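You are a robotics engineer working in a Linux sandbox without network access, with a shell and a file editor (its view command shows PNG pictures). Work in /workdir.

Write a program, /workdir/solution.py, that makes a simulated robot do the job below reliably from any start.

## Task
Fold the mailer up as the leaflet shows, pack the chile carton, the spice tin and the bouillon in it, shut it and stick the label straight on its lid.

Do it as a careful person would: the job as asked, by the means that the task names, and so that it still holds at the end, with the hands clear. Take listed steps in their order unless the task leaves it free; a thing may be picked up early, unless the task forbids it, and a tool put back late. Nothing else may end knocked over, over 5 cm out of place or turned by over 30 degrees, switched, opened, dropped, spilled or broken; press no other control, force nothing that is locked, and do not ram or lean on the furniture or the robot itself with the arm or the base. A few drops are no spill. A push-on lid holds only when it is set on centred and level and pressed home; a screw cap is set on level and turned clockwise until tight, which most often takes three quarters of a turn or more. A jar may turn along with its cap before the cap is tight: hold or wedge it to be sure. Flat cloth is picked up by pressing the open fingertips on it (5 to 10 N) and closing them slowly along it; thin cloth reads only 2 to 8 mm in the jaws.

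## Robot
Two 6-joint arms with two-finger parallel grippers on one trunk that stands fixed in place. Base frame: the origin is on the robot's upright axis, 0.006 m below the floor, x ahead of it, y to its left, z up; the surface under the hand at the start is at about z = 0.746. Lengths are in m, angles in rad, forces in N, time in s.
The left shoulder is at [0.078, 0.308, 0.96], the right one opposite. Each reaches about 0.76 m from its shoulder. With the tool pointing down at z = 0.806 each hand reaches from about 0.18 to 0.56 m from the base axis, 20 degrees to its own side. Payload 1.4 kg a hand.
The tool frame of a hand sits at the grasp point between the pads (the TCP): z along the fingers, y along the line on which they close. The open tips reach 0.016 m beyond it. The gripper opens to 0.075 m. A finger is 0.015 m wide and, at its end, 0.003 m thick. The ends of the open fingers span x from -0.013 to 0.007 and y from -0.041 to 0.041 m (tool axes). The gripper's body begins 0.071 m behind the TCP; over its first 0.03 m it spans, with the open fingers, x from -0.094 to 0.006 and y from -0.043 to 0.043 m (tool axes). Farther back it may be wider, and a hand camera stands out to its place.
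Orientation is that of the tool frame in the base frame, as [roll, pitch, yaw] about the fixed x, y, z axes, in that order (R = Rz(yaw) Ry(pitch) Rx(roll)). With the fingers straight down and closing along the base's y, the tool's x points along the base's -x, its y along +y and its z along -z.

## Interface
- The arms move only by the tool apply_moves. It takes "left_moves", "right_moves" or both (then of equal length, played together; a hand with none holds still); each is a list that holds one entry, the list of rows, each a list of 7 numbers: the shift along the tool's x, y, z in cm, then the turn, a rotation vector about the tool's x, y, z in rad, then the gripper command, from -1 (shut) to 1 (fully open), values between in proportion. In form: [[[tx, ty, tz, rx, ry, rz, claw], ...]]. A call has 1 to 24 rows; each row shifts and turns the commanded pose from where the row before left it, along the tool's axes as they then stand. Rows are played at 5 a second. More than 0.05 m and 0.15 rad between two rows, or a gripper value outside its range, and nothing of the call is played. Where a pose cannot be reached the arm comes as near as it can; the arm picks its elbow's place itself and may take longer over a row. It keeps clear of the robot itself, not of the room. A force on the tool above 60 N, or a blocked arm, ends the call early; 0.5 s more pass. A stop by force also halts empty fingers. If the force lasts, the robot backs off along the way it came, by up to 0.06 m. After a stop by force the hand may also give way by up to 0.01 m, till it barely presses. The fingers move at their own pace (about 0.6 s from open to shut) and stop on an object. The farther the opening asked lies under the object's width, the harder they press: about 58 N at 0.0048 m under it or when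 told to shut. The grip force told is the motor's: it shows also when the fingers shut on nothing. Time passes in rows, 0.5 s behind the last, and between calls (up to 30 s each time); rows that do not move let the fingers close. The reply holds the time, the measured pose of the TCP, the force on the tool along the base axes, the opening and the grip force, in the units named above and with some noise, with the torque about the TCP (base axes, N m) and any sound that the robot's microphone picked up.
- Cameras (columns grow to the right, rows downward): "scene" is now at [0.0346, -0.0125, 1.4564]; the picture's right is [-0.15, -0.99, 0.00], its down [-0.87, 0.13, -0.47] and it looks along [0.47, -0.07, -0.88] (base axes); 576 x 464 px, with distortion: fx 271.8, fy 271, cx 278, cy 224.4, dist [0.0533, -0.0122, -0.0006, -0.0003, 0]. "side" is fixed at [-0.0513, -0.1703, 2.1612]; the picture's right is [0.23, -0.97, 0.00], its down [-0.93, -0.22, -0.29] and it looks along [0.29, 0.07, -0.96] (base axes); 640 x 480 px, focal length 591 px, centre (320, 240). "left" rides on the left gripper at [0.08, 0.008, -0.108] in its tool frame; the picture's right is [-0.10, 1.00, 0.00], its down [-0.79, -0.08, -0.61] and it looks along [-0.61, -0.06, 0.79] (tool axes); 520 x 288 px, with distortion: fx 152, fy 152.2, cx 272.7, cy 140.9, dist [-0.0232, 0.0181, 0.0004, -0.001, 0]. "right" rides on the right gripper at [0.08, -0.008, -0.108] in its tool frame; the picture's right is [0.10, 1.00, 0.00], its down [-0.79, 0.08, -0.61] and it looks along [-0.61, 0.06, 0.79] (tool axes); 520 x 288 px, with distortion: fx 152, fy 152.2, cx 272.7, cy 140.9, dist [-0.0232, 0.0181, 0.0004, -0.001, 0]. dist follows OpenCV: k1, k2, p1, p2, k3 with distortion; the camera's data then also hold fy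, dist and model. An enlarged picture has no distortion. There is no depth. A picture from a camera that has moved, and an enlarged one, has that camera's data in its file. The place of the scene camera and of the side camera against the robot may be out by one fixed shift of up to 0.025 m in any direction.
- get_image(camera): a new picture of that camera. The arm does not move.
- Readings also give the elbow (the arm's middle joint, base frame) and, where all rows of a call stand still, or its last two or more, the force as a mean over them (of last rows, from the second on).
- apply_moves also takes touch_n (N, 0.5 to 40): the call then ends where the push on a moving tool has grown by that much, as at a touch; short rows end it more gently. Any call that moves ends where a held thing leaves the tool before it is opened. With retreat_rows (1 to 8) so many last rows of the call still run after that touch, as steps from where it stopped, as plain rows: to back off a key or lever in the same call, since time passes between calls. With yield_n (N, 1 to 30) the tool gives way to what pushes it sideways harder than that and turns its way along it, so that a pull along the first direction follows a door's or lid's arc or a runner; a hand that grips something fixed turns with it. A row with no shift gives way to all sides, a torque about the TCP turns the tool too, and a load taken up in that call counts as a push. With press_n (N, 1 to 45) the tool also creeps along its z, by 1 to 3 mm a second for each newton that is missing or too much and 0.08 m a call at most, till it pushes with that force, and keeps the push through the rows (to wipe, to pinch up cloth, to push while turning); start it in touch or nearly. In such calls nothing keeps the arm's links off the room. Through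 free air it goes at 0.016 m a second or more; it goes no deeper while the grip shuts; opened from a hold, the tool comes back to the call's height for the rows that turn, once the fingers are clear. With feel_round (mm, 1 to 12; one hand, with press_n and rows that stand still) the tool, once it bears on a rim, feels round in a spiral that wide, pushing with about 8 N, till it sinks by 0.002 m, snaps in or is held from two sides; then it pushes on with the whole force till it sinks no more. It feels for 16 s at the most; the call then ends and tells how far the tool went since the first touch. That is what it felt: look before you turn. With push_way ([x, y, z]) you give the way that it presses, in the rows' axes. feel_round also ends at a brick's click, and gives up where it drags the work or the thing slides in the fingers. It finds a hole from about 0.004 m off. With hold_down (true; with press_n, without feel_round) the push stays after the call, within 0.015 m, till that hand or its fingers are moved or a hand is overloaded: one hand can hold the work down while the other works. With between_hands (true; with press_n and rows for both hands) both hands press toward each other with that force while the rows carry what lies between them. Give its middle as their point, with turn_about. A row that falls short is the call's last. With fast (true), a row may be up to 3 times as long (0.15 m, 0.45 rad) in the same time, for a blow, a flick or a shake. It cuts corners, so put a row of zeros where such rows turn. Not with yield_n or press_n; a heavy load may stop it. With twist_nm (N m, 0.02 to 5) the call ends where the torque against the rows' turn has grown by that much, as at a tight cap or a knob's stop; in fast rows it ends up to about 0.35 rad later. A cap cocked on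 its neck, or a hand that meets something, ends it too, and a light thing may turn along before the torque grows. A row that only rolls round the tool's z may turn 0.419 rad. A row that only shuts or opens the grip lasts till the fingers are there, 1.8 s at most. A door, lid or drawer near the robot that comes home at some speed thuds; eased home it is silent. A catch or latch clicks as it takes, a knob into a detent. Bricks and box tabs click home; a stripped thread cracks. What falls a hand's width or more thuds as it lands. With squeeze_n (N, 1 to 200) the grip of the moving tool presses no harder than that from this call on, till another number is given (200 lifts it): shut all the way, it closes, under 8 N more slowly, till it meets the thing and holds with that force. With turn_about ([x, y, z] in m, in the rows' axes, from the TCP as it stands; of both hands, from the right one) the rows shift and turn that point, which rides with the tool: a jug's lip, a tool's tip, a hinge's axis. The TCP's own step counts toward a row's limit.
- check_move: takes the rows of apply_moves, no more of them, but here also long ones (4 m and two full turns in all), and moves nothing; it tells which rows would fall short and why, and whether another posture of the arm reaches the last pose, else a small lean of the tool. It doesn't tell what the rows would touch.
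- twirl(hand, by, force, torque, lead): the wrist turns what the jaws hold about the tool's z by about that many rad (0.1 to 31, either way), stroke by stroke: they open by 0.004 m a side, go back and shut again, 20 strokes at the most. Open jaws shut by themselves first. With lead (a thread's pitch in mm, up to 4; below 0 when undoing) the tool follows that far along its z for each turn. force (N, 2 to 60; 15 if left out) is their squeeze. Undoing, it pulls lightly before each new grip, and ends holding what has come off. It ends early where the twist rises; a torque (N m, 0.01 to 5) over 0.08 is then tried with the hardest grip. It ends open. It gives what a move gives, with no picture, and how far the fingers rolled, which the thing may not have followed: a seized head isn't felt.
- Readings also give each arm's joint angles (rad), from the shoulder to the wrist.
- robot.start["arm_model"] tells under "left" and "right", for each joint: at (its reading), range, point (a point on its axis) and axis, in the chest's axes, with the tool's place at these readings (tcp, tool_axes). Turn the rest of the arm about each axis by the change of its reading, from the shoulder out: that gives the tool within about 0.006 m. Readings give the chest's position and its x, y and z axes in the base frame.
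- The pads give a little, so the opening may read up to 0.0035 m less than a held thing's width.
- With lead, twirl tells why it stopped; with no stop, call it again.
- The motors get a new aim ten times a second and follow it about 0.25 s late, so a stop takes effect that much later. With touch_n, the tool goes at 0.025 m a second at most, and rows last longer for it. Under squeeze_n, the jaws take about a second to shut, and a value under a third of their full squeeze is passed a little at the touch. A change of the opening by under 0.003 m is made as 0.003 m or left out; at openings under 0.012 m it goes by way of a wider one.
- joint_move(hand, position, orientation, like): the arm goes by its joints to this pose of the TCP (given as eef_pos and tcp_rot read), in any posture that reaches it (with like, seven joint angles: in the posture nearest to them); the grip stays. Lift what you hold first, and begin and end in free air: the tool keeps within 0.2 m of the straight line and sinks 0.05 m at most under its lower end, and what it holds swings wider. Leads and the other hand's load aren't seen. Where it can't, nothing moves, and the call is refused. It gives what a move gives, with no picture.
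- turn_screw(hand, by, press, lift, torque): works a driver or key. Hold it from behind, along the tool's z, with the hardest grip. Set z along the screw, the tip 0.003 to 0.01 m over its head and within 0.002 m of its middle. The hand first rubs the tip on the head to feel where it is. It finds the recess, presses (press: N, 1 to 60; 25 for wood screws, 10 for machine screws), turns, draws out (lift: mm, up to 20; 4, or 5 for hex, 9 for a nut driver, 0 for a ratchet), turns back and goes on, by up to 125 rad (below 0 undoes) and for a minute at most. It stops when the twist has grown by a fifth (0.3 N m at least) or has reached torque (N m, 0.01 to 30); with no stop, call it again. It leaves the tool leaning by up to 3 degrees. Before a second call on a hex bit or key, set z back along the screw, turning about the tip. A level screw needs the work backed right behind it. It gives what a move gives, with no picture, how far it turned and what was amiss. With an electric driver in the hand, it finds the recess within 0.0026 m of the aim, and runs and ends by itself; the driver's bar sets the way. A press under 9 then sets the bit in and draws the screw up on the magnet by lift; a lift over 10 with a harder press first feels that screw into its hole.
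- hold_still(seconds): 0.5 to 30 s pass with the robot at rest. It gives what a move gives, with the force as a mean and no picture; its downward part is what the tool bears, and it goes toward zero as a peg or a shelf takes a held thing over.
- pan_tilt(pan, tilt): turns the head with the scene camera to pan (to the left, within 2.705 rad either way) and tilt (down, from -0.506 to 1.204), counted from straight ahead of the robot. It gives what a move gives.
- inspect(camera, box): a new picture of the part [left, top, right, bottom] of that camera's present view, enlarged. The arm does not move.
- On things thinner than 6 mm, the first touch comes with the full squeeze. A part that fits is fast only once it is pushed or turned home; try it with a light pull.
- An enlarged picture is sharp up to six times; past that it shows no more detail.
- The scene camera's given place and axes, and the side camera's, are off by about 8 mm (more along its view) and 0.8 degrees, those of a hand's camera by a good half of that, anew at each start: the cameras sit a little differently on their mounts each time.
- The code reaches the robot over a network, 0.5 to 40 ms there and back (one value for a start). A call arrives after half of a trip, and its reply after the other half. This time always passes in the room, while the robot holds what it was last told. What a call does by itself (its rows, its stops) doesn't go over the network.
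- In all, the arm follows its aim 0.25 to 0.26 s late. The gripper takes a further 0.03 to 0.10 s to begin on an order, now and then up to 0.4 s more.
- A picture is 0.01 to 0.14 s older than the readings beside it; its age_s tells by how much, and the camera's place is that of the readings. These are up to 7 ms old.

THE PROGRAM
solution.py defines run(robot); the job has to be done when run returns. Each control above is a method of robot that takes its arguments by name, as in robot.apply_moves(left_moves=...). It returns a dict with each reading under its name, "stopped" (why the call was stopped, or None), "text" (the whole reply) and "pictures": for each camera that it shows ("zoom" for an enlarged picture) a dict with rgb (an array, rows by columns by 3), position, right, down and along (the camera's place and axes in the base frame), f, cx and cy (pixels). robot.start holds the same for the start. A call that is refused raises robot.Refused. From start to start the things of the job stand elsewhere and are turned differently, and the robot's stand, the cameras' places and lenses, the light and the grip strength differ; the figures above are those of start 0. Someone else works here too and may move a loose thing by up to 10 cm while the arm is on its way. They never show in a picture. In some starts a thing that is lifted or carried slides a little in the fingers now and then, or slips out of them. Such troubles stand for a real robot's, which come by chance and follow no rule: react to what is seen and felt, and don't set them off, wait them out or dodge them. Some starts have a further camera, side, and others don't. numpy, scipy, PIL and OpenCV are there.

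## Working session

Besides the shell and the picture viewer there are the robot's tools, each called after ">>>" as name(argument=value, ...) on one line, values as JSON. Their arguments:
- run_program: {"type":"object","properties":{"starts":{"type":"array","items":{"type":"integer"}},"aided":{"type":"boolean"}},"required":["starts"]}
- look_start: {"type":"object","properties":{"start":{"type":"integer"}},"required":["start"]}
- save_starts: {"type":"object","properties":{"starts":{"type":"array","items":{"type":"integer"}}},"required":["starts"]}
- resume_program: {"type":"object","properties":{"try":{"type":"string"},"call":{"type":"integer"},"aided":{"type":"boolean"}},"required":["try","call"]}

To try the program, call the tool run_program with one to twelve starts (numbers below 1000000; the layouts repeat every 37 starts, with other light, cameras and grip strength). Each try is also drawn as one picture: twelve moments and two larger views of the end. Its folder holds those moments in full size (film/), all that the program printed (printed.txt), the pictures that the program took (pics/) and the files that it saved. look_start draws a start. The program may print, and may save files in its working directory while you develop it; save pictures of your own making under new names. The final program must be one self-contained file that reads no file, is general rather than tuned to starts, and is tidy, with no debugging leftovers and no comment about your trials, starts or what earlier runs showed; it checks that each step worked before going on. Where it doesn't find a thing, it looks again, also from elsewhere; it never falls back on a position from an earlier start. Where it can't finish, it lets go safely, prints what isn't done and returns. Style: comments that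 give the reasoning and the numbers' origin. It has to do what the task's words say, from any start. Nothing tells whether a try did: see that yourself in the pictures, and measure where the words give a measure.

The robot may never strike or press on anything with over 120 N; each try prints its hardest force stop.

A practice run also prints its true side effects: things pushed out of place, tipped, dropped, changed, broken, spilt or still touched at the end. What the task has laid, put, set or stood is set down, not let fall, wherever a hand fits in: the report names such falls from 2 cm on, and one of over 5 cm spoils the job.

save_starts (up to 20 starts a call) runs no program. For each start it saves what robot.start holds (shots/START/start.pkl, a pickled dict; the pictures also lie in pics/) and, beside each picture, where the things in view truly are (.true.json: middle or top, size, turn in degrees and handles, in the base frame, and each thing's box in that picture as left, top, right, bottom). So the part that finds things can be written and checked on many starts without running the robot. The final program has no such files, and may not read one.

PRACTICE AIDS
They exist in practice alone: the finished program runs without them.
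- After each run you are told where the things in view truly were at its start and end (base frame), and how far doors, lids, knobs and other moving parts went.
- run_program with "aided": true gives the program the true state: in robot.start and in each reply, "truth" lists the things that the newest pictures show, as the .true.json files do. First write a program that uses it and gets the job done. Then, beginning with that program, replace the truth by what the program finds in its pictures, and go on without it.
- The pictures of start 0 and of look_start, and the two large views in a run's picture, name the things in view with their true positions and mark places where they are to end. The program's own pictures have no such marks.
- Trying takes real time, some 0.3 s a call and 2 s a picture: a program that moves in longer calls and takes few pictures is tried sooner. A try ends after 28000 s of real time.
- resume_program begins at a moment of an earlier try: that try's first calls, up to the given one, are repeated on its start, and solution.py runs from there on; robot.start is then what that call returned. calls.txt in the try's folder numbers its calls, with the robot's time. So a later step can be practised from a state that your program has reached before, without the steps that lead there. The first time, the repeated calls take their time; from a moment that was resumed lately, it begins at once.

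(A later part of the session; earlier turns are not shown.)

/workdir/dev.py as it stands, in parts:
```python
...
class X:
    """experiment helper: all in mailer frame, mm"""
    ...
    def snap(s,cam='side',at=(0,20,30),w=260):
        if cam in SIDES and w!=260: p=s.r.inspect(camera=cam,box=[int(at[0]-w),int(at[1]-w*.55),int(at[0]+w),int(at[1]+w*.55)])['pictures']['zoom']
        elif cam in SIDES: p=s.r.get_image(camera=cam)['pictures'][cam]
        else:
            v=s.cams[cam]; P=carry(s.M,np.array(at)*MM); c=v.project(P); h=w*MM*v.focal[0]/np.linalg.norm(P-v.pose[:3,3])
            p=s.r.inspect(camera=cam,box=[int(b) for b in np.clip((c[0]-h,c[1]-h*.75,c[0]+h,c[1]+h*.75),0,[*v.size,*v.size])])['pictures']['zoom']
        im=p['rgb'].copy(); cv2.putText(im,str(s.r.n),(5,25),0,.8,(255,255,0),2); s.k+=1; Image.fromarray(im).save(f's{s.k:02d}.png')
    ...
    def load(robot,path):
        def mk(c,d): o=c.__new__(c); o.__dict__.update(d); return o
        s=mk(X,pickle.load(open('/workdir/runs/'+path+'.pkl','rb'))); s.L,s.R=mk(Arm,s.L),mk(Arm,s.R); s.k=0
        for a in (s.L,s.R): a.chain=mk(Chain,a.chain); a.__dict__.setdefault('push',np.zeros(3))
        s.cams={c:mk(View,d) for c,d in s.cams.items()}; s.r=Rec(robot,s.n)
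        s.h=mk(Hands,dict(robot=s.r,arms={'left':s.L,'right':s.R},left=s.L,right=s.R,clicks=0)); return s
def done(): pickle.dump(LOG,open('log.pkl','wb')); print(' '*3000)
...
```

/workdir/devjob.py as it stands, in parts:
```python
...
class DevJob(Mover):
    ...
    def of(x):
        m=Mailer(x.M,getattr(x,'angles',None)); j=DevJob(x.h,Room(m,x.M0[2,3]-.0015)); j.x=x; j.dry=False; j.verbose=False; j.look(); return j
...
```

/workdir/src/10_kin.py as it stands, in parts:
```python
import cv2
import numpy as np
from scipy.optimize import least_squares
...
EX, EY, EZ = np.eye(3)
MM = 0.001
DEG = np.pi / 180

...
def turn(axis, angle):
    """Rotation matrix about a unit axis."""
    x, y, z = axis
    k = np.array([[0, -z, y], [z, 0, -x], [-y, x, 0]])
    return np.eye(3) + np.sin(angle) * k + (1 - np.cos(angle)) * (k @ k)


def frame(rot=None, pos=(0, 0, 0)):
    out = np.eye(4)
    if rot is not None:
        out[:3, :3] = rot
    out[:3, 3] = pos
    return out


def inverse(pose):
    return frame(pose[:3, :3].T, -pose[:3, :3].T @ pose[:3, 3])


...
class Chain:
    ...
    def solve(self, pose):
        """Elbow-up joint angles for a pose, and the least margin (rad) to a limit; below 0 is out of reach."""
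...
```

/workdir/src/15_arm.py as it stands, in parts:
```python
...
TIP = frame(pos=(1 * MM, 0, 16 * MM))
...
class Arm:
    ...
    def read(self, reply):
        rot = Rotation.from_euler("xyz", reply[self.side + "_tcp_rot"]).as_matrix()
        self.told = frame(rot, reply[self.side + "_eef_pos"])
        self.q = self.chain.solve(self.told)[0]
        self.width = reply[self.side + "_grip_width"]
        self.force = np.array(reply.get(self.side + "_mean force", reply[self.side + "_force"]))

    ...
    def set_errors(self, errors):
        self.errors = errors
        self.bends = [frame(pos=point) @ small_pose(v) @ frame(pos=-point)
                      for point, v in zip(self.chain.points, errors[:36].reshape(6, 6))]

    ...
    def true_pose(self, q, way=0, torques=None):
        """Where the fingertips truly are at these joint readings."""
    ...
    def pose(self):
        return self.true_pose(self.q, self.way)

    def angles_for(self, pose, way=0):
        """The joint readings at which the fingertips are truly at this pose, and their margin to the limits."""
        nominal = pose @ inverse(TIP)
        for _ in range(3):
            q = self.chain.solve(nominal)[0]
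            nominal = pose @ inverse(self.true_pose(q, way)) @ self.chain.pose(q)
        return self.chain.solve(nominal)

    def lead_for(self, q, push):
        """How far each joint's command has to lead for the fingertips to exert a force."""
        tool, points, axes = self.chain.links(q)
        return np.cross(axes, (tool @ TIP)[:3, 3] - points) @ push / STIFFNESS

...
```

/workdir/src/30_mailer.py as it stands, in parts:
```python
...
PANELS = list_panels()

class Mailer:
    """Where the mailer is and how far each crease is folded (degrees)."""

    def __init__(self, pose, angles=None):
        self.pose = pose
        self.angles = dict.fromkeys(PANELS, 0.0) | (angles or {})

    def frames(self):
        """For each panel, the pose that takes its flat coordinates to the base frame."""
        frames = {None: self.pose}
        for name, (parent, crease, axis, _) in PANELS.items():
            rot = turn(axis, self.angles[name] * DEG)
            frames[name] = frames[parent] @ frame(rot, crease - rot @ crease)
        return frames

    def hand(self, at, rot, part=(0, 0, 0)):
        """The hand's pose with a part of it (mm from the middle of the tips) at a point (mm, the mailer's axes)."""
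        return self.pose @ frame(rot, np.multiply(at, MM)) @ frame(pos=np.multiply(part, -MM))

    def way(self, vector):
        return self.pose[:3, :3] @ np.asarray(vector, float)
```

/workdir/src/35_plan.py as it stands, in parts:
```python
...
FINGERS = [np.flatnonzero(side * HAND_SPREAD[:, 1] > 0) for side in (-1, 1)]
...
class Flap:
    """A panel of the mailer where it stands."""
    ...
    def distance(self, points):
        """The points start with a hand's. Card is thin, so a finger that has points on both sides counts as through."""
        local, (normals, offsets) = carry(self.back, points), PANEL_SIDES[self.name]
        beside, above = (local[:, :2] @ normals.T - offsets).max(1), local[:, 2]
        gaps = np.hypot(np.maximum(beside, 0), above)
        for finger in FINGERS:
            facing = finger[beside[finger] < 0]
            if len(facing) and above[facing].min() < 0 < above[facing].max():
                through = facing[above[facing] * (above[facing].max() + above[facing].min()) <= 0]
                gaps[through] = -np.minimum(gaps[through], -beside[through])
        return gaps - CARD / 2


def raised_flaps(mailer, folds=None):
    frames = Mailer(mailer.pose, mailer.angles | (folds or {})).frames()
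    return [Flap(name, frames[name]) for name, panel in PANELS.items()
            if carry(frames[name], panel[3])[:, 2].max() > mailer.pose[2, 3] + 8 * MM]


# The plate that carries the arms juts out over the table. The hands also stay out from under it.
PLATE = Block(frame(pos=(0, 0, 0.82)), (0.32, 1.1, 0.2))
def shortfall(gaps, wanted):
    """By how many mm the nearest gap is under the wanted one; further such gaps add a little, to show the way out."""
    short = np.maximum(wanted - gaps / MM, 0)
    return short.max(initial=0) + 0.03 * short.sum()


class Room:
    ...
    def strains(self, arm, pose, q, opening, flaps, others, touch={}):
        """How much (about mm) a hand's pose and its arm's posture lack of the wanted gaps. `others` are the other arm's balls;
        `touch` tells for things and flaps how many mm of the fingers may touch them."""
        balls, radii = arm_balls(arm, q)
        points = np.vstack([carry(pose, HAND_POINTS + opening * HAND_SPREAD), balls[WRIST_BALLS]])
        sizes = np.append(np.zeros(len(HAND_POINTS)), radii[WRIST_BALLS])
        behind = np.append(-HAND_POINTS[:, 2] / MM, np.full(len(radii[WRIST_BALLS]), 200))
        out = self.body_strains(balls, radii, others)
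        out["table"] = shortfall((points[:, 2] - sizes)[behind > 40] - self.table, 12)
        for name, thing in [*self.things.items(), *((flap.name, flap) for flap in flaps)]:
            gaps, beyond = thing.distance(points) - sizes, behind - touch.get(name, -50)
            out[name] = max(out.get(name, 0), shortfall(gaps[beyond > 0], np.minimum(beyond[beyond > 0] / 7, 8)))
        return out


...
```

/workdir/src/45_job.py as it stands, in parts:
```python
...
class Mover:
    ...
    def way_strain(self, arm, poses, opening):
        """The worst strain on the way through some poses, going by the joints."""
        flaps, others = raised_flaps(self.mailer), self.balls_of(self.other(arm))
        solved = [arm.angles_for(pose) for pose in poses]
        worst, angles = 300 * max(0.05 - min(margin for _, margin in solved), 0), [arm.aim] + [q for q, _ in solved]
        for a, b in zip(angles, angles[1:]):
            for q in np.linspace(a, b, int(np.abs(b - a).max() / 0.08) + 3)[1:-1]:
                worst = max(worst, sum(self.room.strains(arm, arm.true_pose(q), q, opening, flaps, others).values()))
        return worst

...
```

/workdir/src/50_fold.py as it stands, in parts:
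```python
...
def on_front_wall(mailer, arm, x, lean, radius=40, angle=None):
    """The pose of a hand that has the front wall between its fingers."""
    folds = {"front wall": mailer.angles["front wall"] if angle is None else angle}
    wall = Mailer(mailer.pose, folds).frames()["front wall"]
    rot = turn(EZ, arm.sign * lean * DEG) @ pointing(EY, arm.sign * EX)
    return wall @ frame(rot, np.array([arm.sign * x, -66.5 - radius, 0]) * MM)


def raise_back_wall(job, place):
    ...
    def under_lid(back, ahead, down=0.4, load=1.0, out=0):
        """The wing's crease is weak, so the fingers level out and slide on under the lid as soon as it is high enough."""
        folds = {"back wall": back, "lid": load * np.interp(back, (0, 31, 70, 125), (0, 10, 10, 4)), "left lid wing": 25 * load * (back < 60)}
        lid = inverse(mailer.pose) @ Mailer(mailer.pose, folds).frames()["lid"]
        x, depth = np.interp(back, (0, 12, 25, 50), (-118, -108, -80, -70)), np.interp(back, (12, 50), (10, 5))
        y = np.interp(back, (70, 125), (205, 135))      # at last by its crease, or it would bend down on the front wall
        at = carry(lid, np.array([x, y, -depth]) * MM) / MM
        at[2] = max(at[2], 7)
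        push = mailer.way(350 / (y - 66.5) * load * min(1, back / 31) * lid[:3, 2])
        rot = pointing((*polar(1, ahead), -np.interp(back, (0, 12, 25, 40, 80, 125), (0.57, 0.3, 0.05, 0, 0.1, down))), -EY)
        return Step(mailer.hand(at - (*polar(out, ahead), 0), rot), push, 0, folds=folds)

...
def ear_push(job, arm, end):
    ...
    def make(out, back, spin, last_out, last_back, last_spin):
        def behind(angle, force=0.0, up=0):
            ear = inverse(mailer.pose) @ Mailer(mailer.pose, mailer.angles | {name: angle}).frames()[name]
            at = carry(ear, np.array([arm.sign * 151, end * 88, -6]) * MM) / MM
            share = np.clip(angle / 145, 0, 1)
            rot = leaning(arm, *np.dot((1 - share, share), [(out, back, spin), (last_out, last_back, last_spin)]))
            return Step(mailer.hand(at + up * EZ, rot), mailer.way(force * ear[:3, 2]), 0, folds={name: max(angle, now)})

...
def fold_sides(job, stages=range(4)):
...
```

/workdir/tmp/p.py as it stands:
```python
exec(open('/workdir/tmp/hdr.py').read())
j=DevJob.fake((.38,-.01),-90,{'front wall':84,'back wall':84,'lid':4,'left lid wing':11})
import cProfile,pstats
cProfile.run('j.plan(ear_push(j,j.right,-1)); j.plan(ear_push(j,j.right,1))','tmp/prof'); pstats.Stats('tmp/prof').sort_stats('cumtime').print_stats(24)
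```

```bash
cd /workdir && python3 - <<'E'
s=open('src/10_kin.py').read()
s=s.replace('''    x, y, z = axis
    k = np.array([[0, -z, y], [z, 0, -x], [-y, x, 0]])
    return np.eye(3) + np.sin(angle) * k + (1 - np.cos(angle)) * (k @ k)''','''    return cv2.Rodrigues(np.multiply(axis, float(angle)))[0]''')
s=s.replace('''    out = np.eye(4)
    if rot''','''    out = NO_MOVE.copy()
    if rot''').replace("MM = 0.001\n","NO_MOVE = np.eye(4)\nMM = 0.001\n").replace("import cv2\n","from functools import lru_cache\n\nimport cv2\n")
open('src/10_kin.py','w').write(s)
s=open('src/15_arm.py').read()
s=s.replace('''    def lead_for(''','''    def roughly(self, pose):
        """As angles_for, but quicker and to a degree or so: for planning."""
        q, margin = self.chain.solve(pose @ inverse(TIP))
        return q - self.offsets, margin

    def lead_for(''').replace('''        self.errors = errors
''','''        self.errors = errors
        self.offsets = errors[36:42] + np.sum(errors[:36].reshape(6, 6)[:, 3:] * self.chain.axes, axis=1)
''')
open('src/15_arm.py','w').write(s)
s=open('dev.py').read()
s=s.replace("a.__dict__.setdefault('push',np.zeros(3))","a.__dict__.setdefault('push',np.zeros(3)); a.set_errors(a.errors)")
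open('dev.py','w').write(s)
s=open('src/45_job.py').read()
s=s.replace("angles_for(","roughly(")
s=s.replace("arm.true_pose(q), q,","arm.chain.pose(q + arm.offsets) @ TIP, q,")
open('src/45_job.py','w').write(s)
s=open('src/30_mailer.py').read()
s=s.replace('''class Mailer:''','''@lru_cache(maxsize=512)
def folded_frames(angles):
    frames = {None: NO_MOVE}
    for angle, (name, (parent, crease, axis, _)) in zip(angles, PANELS.items()):
        rot = turn(axis, angle * DEG)
        frames[name] = frames[parent] @ frame(rot, crease - rot @ crease)
    return frames


class Mailer:''')
a=s.index("    def frames(self):"); b=s.index("    def hand(")
s=s[:a]+'''    def folded(self, folds=None):
        """For each panel, the pose that takes its flat coordinates to the mailer's, with some creases set otherwise."""
        return folded_frames(tuple((self.angles | (folds or {})).values()))

'''+s[b:]
open('src/30_mailer.py','w').write(s)
s=open('src/35_plan.py').read()
a=s.index("def raised_flaps"); b=s.index("# The plate that")
s=s[:a]+'''def raised_flaps(mailer, folds=None):
    frames = mailer.folded(folds)
    return [Flap(name, mailer.pose @ frames[name]) for name, panel in PANELS.items()
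            if max(panel[3] @ frames[name][2, :3]) + frames[name][2, 3] > 8 * MM]


'''+s[b:]
s=s.replace('''        for finger in FINGERS:
''','''        for finger in FINGERS if gaps.min() < 10 * MM else ():
''').replace('''            out[name] = max(out.get(name, 0), shortfall(''','''            if gaps.min() < 8 * MM:
                out[name] = max(out.get(name, 0), shortfall(''')
open('src/35_plan.py','w').write(s)
s=open('src/50_fold.py').read()
s=s.replace('''    folds = {"front wall": mailer.angles["front wall"] if angle is None else angle}
    wall = Mailer(mailer.pose, folds).frames()["front wall"]''','''    wall = mailer.pose @ mailer.folded(angle and {"front wall": angle})["front wall"]''')
s=s.replace('inverse(mailer.pose) @ Mailer(mailer.pose, folds).frames()["lid"]','mailer.folded(folds)["lid"]').replace("inverse(mailer.pose) @ Mailer(mailer.pose, mailer.angles | {name: angle}).frames()[name]","mailer.folded({name: angle})[name]")
open('src/50_fold.py','w').write(s)
E
python3 tmp/p.py | cut -c1-130 | grep -v '^$' | head -3
cat > exp/f6.py <<'E'
def run(robot):
    x=X.load(robot,'037_start31/back'); j=DevJob.of(x); j.verbose=True
    x.snap(at=(0,0,30),w=150)
    fold_sides(j,[0])
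    if j.mailer.angles['right front ear']>70: fold_sides(j,[1,2,3])
    done()
E
./mk exp/f6.py
```

```text
  plan r ear_push out=50 back=10 spin=110 last_out=46 last_back=2 last_spin=77 | Rfe:1 (2s)
  plan r ear_push out=35 back=-12 spin=-6 last_out=35 last_back=28 last_spin=-44 | Rbe:2 (2s)
Mon Jan  4 04:32:47 2027    tmp/prof
```

>>> resume_program(try="037_start31", call=122, aided=true)

```text
start 31: the program ran to its end; ended at 543 s after 99 calls; force stops 0; side effects: none; picture: runs/038_start31/film.png
truly, at the start (base frame, m): mailer middle [0.431, -0.006, 0.738], turned -78.0 degrees; chile carton middle [0.421, 0.431, 0.745], turned -58.0 degrees; mailer inside top [0.435, -0.005, 0.739], turned -78.0 degrees; spice tin middle [0.374, 0.313, 0.745], turned -20.0 degrees; bouillon middle [0.228, -0.37, 0.744], turned -90.0 degrees; label middle [0.389, -0.405, 0.811], turned -94.0 degrees; mailer right front ear middle [0.362, -0.152, 0.738], turned to -0.0 degrees (shut 90.0, open 0.0); mailer right outer wall middle [0.458, -0.138, 0.738], turned to 0.0 degrees (shut 90.0, open 0.0); mailer right wall top middle [0.465, -0.172, 0.738], turned to 0.0 degrees (shut 90.0, open 0.0); mailer right inner wall middle [0.472, -0.206, 0.738], turned to 0.0 degrees (shut 90.0, open 0.0); mailer front wall middle [0.335, -0.025, 0.738], turned to 0.0 degrees (shut 90.0, open 0.0); mailer left front ear middle [0.31, 0.102, 0.738], turned to -0.0 degrees (shut 90.0, open 0.0); mailer left wall top middle [0.397, 0.161, 0.738], turned to 0.0 degrees (shut 90.0, open 0.0); mailer left inner wall middle [0.39, 0.194, 0.738], turned to 0.0 degrees (shut 90.0, open 0.0); mailer left outer wall middle [0.404, 0.126, 0.738], turned to 0.0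 degrees (shut 90.0, open 0.0); mailer right back ear middle [0.552, -0.114, 0.738], turned to 0.0 degrees (shut 90.0, open 0.0)
truly, at the end (base frame, m): mailer middle [0.378, 0.001, 0.738], turned -90.0 degrees; chile carton middle [0.421, 0.431, 0.745], turned -58.0 degrees; mailer inside top [0.382, 0.002, 0.739], turned -90.0 degrees; spice tin middle [0.374, 0.313, 0.745], turned -20.0 degrees; bouillon middle [0.228, -0.37, 0.744], turned -90.0 degrees; label middle [0.389, -0.405, 0.811], turned -94.0 degrees; label feeder middle [0.422, -0.408, 0.774], turned -94.0 degrees; mailer left inner wall middle [0.377, 0.14, 0.813], turned to 59.5 degrees (shut 90.0, open 0.0); mailer left wall top middle [0.377, 0.154, 0.783], turned to 18.9 degrees (shut 90.0, open 0.0); mailer left lid wing middle [0.464, 0.117, 0.866], turned to 10.2 degrees (shut 90.0, open 0.0); mailer right wall top middle [0.379, -0.14, 0.792], turned to 11.1 degrees (shut 90.0, open 0.0); mailer right inner wall middle [0.379, -0.121, 0.818], turned to 67.5 degrees (shut 90.0, open 0.0); mailer left outer wall middle [0.377, 0.128, 0.759], turned to 41.6 degrees (shut 90.0, open 0.0); mailer left front ear middle [0.334, 0.103, 0.773], turned to 87.0 degrees (shut 90.0, open 0.0); mailer left back ear middle [0.421, 0.105, 0.773], turned to 83.0 degrees (shut 90.0, open 0.0); mailer right outer wall middle [0.379, -0.12, 0.764], turned to 54.0 degrees (shut 90.0, open 0.0)
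truly, parts that move: mailer right front ear turns from 90 (shut) to 0 (open) degrees: -0 at the start, -18.5 to 157.6 on the way, 89.2 at the end; mailer right outer wall turns from 90 (shut) to 0 (open) degrees: 0 at the start, 0 to 96.1 on the way, 54 at the end; mailer right wall top turns from 90 (shut) to 0 (open) degrees: 0 at the start, -2.5 to 38.4 on the way, 11.1 at the end; mailer right inner wall turns from 90 (shut) to 0 (open) degrees: 0 at the start, 0 to 112 on the way, 67.5 at the end; mailer front wall turns from 90 (shut) to 0 (open) degrees: 0 at the start, 0 to 143.2 on the way, 78.5 at the end; mailer left front ear turns from 90 (shut) to 0 (open) degrees: -0 at the start, -18.5 to 151.7 on the way, 87 at the end; mailer left wall top turns from 90 (shut) to 0 (open) degrees: 0 at the start, 0 to 49.9 on the way, 18.9 at the end; mailer left inner wall turns from 90 (shut) to 0 (open) degrees: 0 at the start, 0 to 115.9 on the way, 59.5 at the end
```

```bash
cd /workdir && W=150 ./last 4 | awk '!s[$0]++' | head -100
```

```text
runs/038_start31
 plan r ear_push out=49 back=10 spin=110 last_out=55 last_back=14 last_spin=28 | Rfe:3 (2s)
 plan r ear_push out=53 back=-9 spin=43 last_out=27 last_back=26 last_spin=-58 | Rbe:3 (4s)
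 plan l hold_for x=0 y=7 out=30 back=21 spin=-44 | (1s)
126 hold l[0 7 3] e[-3 -7 -8] F[-2 -3 23] M[377, 1, 738]/-90/0 F82 B81 lid1.3 Lfe-5.7 Lbe-2.6 Rfe-5.7 Rbe-2.6
 plan r ear_push out=49 back=10 spin=110 last_out=55 last_back=14 last_spin=28 | Rfe:3 (1s)
129 ear r[ 62 -35 26] e[ -1 -11 -6] F[2 1 2] F78 Rfe158
131 off r[123 -24 82] e[-1 0 -1] F[-1 0 -1] Rfe90
 plan r ear_push out=53 back=-10 spin=43 last_out=27 last_back=26 last_spin=-58 | Rbe:3 (1s)
134 ear r[62 36 27] e[-2 4 4] F[1 0 1] B73 Rbe144
136 off r[123 25 84] e[ 0 -1 -2] F[-1 0 -1] Rbe82
CHECKPOINT side0 140
 plan l ear_push out=51 back=0.45 spin=126 last_out=37 last_back=11 last_spin=48 | Lfe:4 (6s)
 plan l ear_push out=53 back=-15 spin=43 last_out=27 last_back=26 last_spin=-58 | Lbe:3 (3s)
 plan l side_lift y=0 lean=5 | (0s)
 plan r hold_for x=0 y=0 out=30 back=15 spin=0 | (0s)
143 hold r[0 0 3] e[10 -7 -7] F[ 5 -3 27] 
 plan l ear_push out=51 back=0.45 spin=126 last_out=37 last_back=11 last_spin=48 | Lfe:4 (4s)
146 ear l[-62 -38 29] e[ 0 -7 -4] F[-1 1 2] M[378, 1, 738]/-90/0 F80 Lfe152
148 off l[-123 -27 86] e[0 0 1] F[ 1 0 -1] F78 Lfe87
 plan l ear_push out=53 back=-15 spin=43 last_out=27 last_back=26 last_spin=-58 | Lbe:3 (1s)
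151 ear l[-62 40 31] e[-1 4 0] F[-1 0 1] B72 Lbe145 Lw10
153 off l[-123 29 89] e[1 1 0] F[ 0 0 -1] Lbe83
155 land l[-218 0 2] e[-2 0 1] F[-6 -2 6] 
156 lift l[-217 0 24] e[ 3 0 -1] F[-5 0 -2] Lo4.7 Lt4.2 Li3.8
157 under l[-218 0 0] e[ 0 -1 2] F[-5 -2 7] Lo0.7 Lt1.3 Li1.3
158 in l[-202 0 32] e[-13 -1 -8] F[-2 -3 1] Lo4.9 Lt3.3 Li2.9
159 up l[-65 0 112] e[ 1 1 -2] F[-4 -2 1] Lfe105 Lbe100 Lo93 Lt12 Li10
161 off l[-157 0 150] e[1 1 4] F[ 0 0 -1] Lfe87 Lbe83 Lt1.3 Li1.4
CHECKPOINT side1 165
 plan r side_lift y=0 lean=5 | (0s)
 plan r side_roll y=-5 back=15 | (0s)
 plan l hold_for x=0 y=0 out=30 back=15 spin=0 | (0s)
168 hold l[0 0 3] e[-2 -5 -7] F[ 1 2 19] Lo49
170 land r[218 0 2] e[ 2 -4 2] F[ 7 -2 7] 
171 lift r[218 -4 26] e[-5 0 0] F[ 5 0 -1] Ro5.7 Rt5.3 Ri4.9
172 under r[218 0 2] e[-1 -2 2] F[ 6 -1 6] Ro0.7 Rt1.3 Ri1.3
173 in r[202 0 34] e[12 -2 -8] F[ 2 -3 1] Ro5.4 Rt3.6 Ri3.2
174 up r[ 65 0 114] e[-1 -1 -4] F[ 3 -3 1] Rfe106 Rbe100 Ro93 Rt12 Ri10
176 off r[157 0 152] e[2 1 1] F[ 0 0 -1] Rfe90 Rbe82 Rt1.3 Ri1.4
178 roll r[186 -5 83] e[ 0 -2 -3] F[ 0 0 -1] Ro56
179 roll r[140 -5 103] e[-1 -2 -3] F[ 0 -1 -2] Rbe86 Ro80
180 roll r[ 94 -5 102] e[-2 -3 -5] F[ 3 -3 2] Rfe119 Rbe105 Ro95 Rt17 Ri13
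181 roll r[87 -5 96] e[-4 -3 -5] F[ 3 -3 2] F77 Rfe121 Rbe107 Rt32
182 roll r[83 -5 87] e[-4 -2 -6] F[ 2 -2 3] Rbe109 Rt38 Ri25
183 roll r[83 -5 77] e[-2 -2 -4] F[ 3 -3 5] F75 Rfe118 Rt31 Ri47
184 roll r[82 -5 67] e[ 1 -2 2] F[ 2 -3 9] Rfe112 Rbe106 Rt23 Ri66
185 roll r[83 -5 54] e[-1 -2 12] F[ 2 -2 17] Rt21 Ri71
186 roll r[85 -5 43] e[-4 -2 22] F[ 2 -3 21] Ri74
187 roll r[89 -5 33] e[-10 -1 30] F[ 2 -4 27] Rt18 Ri76
188 roll r[93 -5 25] e[-11 -1 37] F[ 3 -6 30] Rfe103 Rbe100 Ro94 Rt7.8 Ri90
189 roll r[99 -5 20] e[-14 -2 40] F[ 2 -6 30] Rfe100 Rbe98 Rt5.4 Ri95
190 shut r[100 -5 16] e[-8 -3 43] F[ 5 -7 32] Rfe91 Rbe90 Ro90 Rt-2.5 Ri112
193 off r[100 -5 86] e[0 1 1] F[ 0 0 -1] B75 Rfe89 Rbe83 Ro68 Rt13 Ri76
CHECKPOINT side2 197
 plan l side_roll y=-5 back=15 | (0s)
 plan r hold_for x=12 y=16 out=23 back=29 spin=14 | Ri:9 (6s)
 travel r 6 
200 hold r[12 16 3] e[ 11 -10 -7] F[ 3 -4 27] Ro54 Rt11 Ri68
202 roll l[-194 -5 76] e[ 0 0 -2] F[ 0 0 -2] Lo51
203 roll l[-144 -5 102] e[ 3 0 -4] F[ 1 0 -1] Lbe86 Lo78
204 roll l[-94 -5 102] e[ 0 0 -5] F[-4 -2 2] Lfe109 Lbe107 Lo95 Lt15 Li12
205 roll l[-87 -5 96] e[ 0 -1 -4] F[-4 -2 2] Lfe111 Lbe109 Lt30
206 roll l[-83 -5 87] e[ 2 -1 -5] F[-3 -2 2] Lt48
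207 roll l[-83 -5 77] e[ 1 -1 -3] F[-2 -1 5] Lt50 Li25
208 roll l[-82 -5 67] e[-2 -1 -1] F[-2 -1 5] Lfe108 Lbe106 Lt40 Li51
209 roll l[-83 -5 54] e[-1 -1 7] F[-2 -1 12] Lfe105 Lbe103 Lt32 Li67
210 roll l[-85 -5 43] e[ 0 -1 16] F[-1 -2 16] Lfe103 Lbe101 Lo93 Lt26 Li77
211 roll l[-89 -5 33] e[ 6 0 22] F[-2 -2 21] Lfe100 Lbe99 Lt20 Li87
212 roll l[-93 -5 25] e[ 7 0 27] F[-1 -3 24] Lfe92 Lbe91 Lo91 Lt6.4 Li110
213 roll l[-99 -5 20] e[ 9 1 30] F[-2 -5 26] Lfe90 Lbe90 Lt9.2 Li113
214 shut l[-100 -5 16] e[ 8 1 34] F[-3 -5 28] F76 Lt13
217 off l[-100 -5 86] e[2 0 2] F[ 0 0 -1] F78 B78 Lfe87 Lbe83 Lo54 Lt24 Li68
CHECKPOINT side3 221
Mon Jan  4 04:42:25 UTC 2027
```

```bash
cd /workdir && ls && wc -l src/*.py dev*.py
```

```text
dev.py
devgeo.py
devjob.py
exp
last
mk
pics
runs
shots
solution.py
src
start0
tmp
  125 src/10_kin.py
  228 src/15_arm.py
   53 src/20_see.py
  123 src/25_blank.py
   60 src/30_mailer.py
  148 src/35_plan.py
  107 src/45_job.py
  338 src/50_fold.py
  120 dev.py
   14 devgeo.py
   32 devjob.py
 1348 total
```

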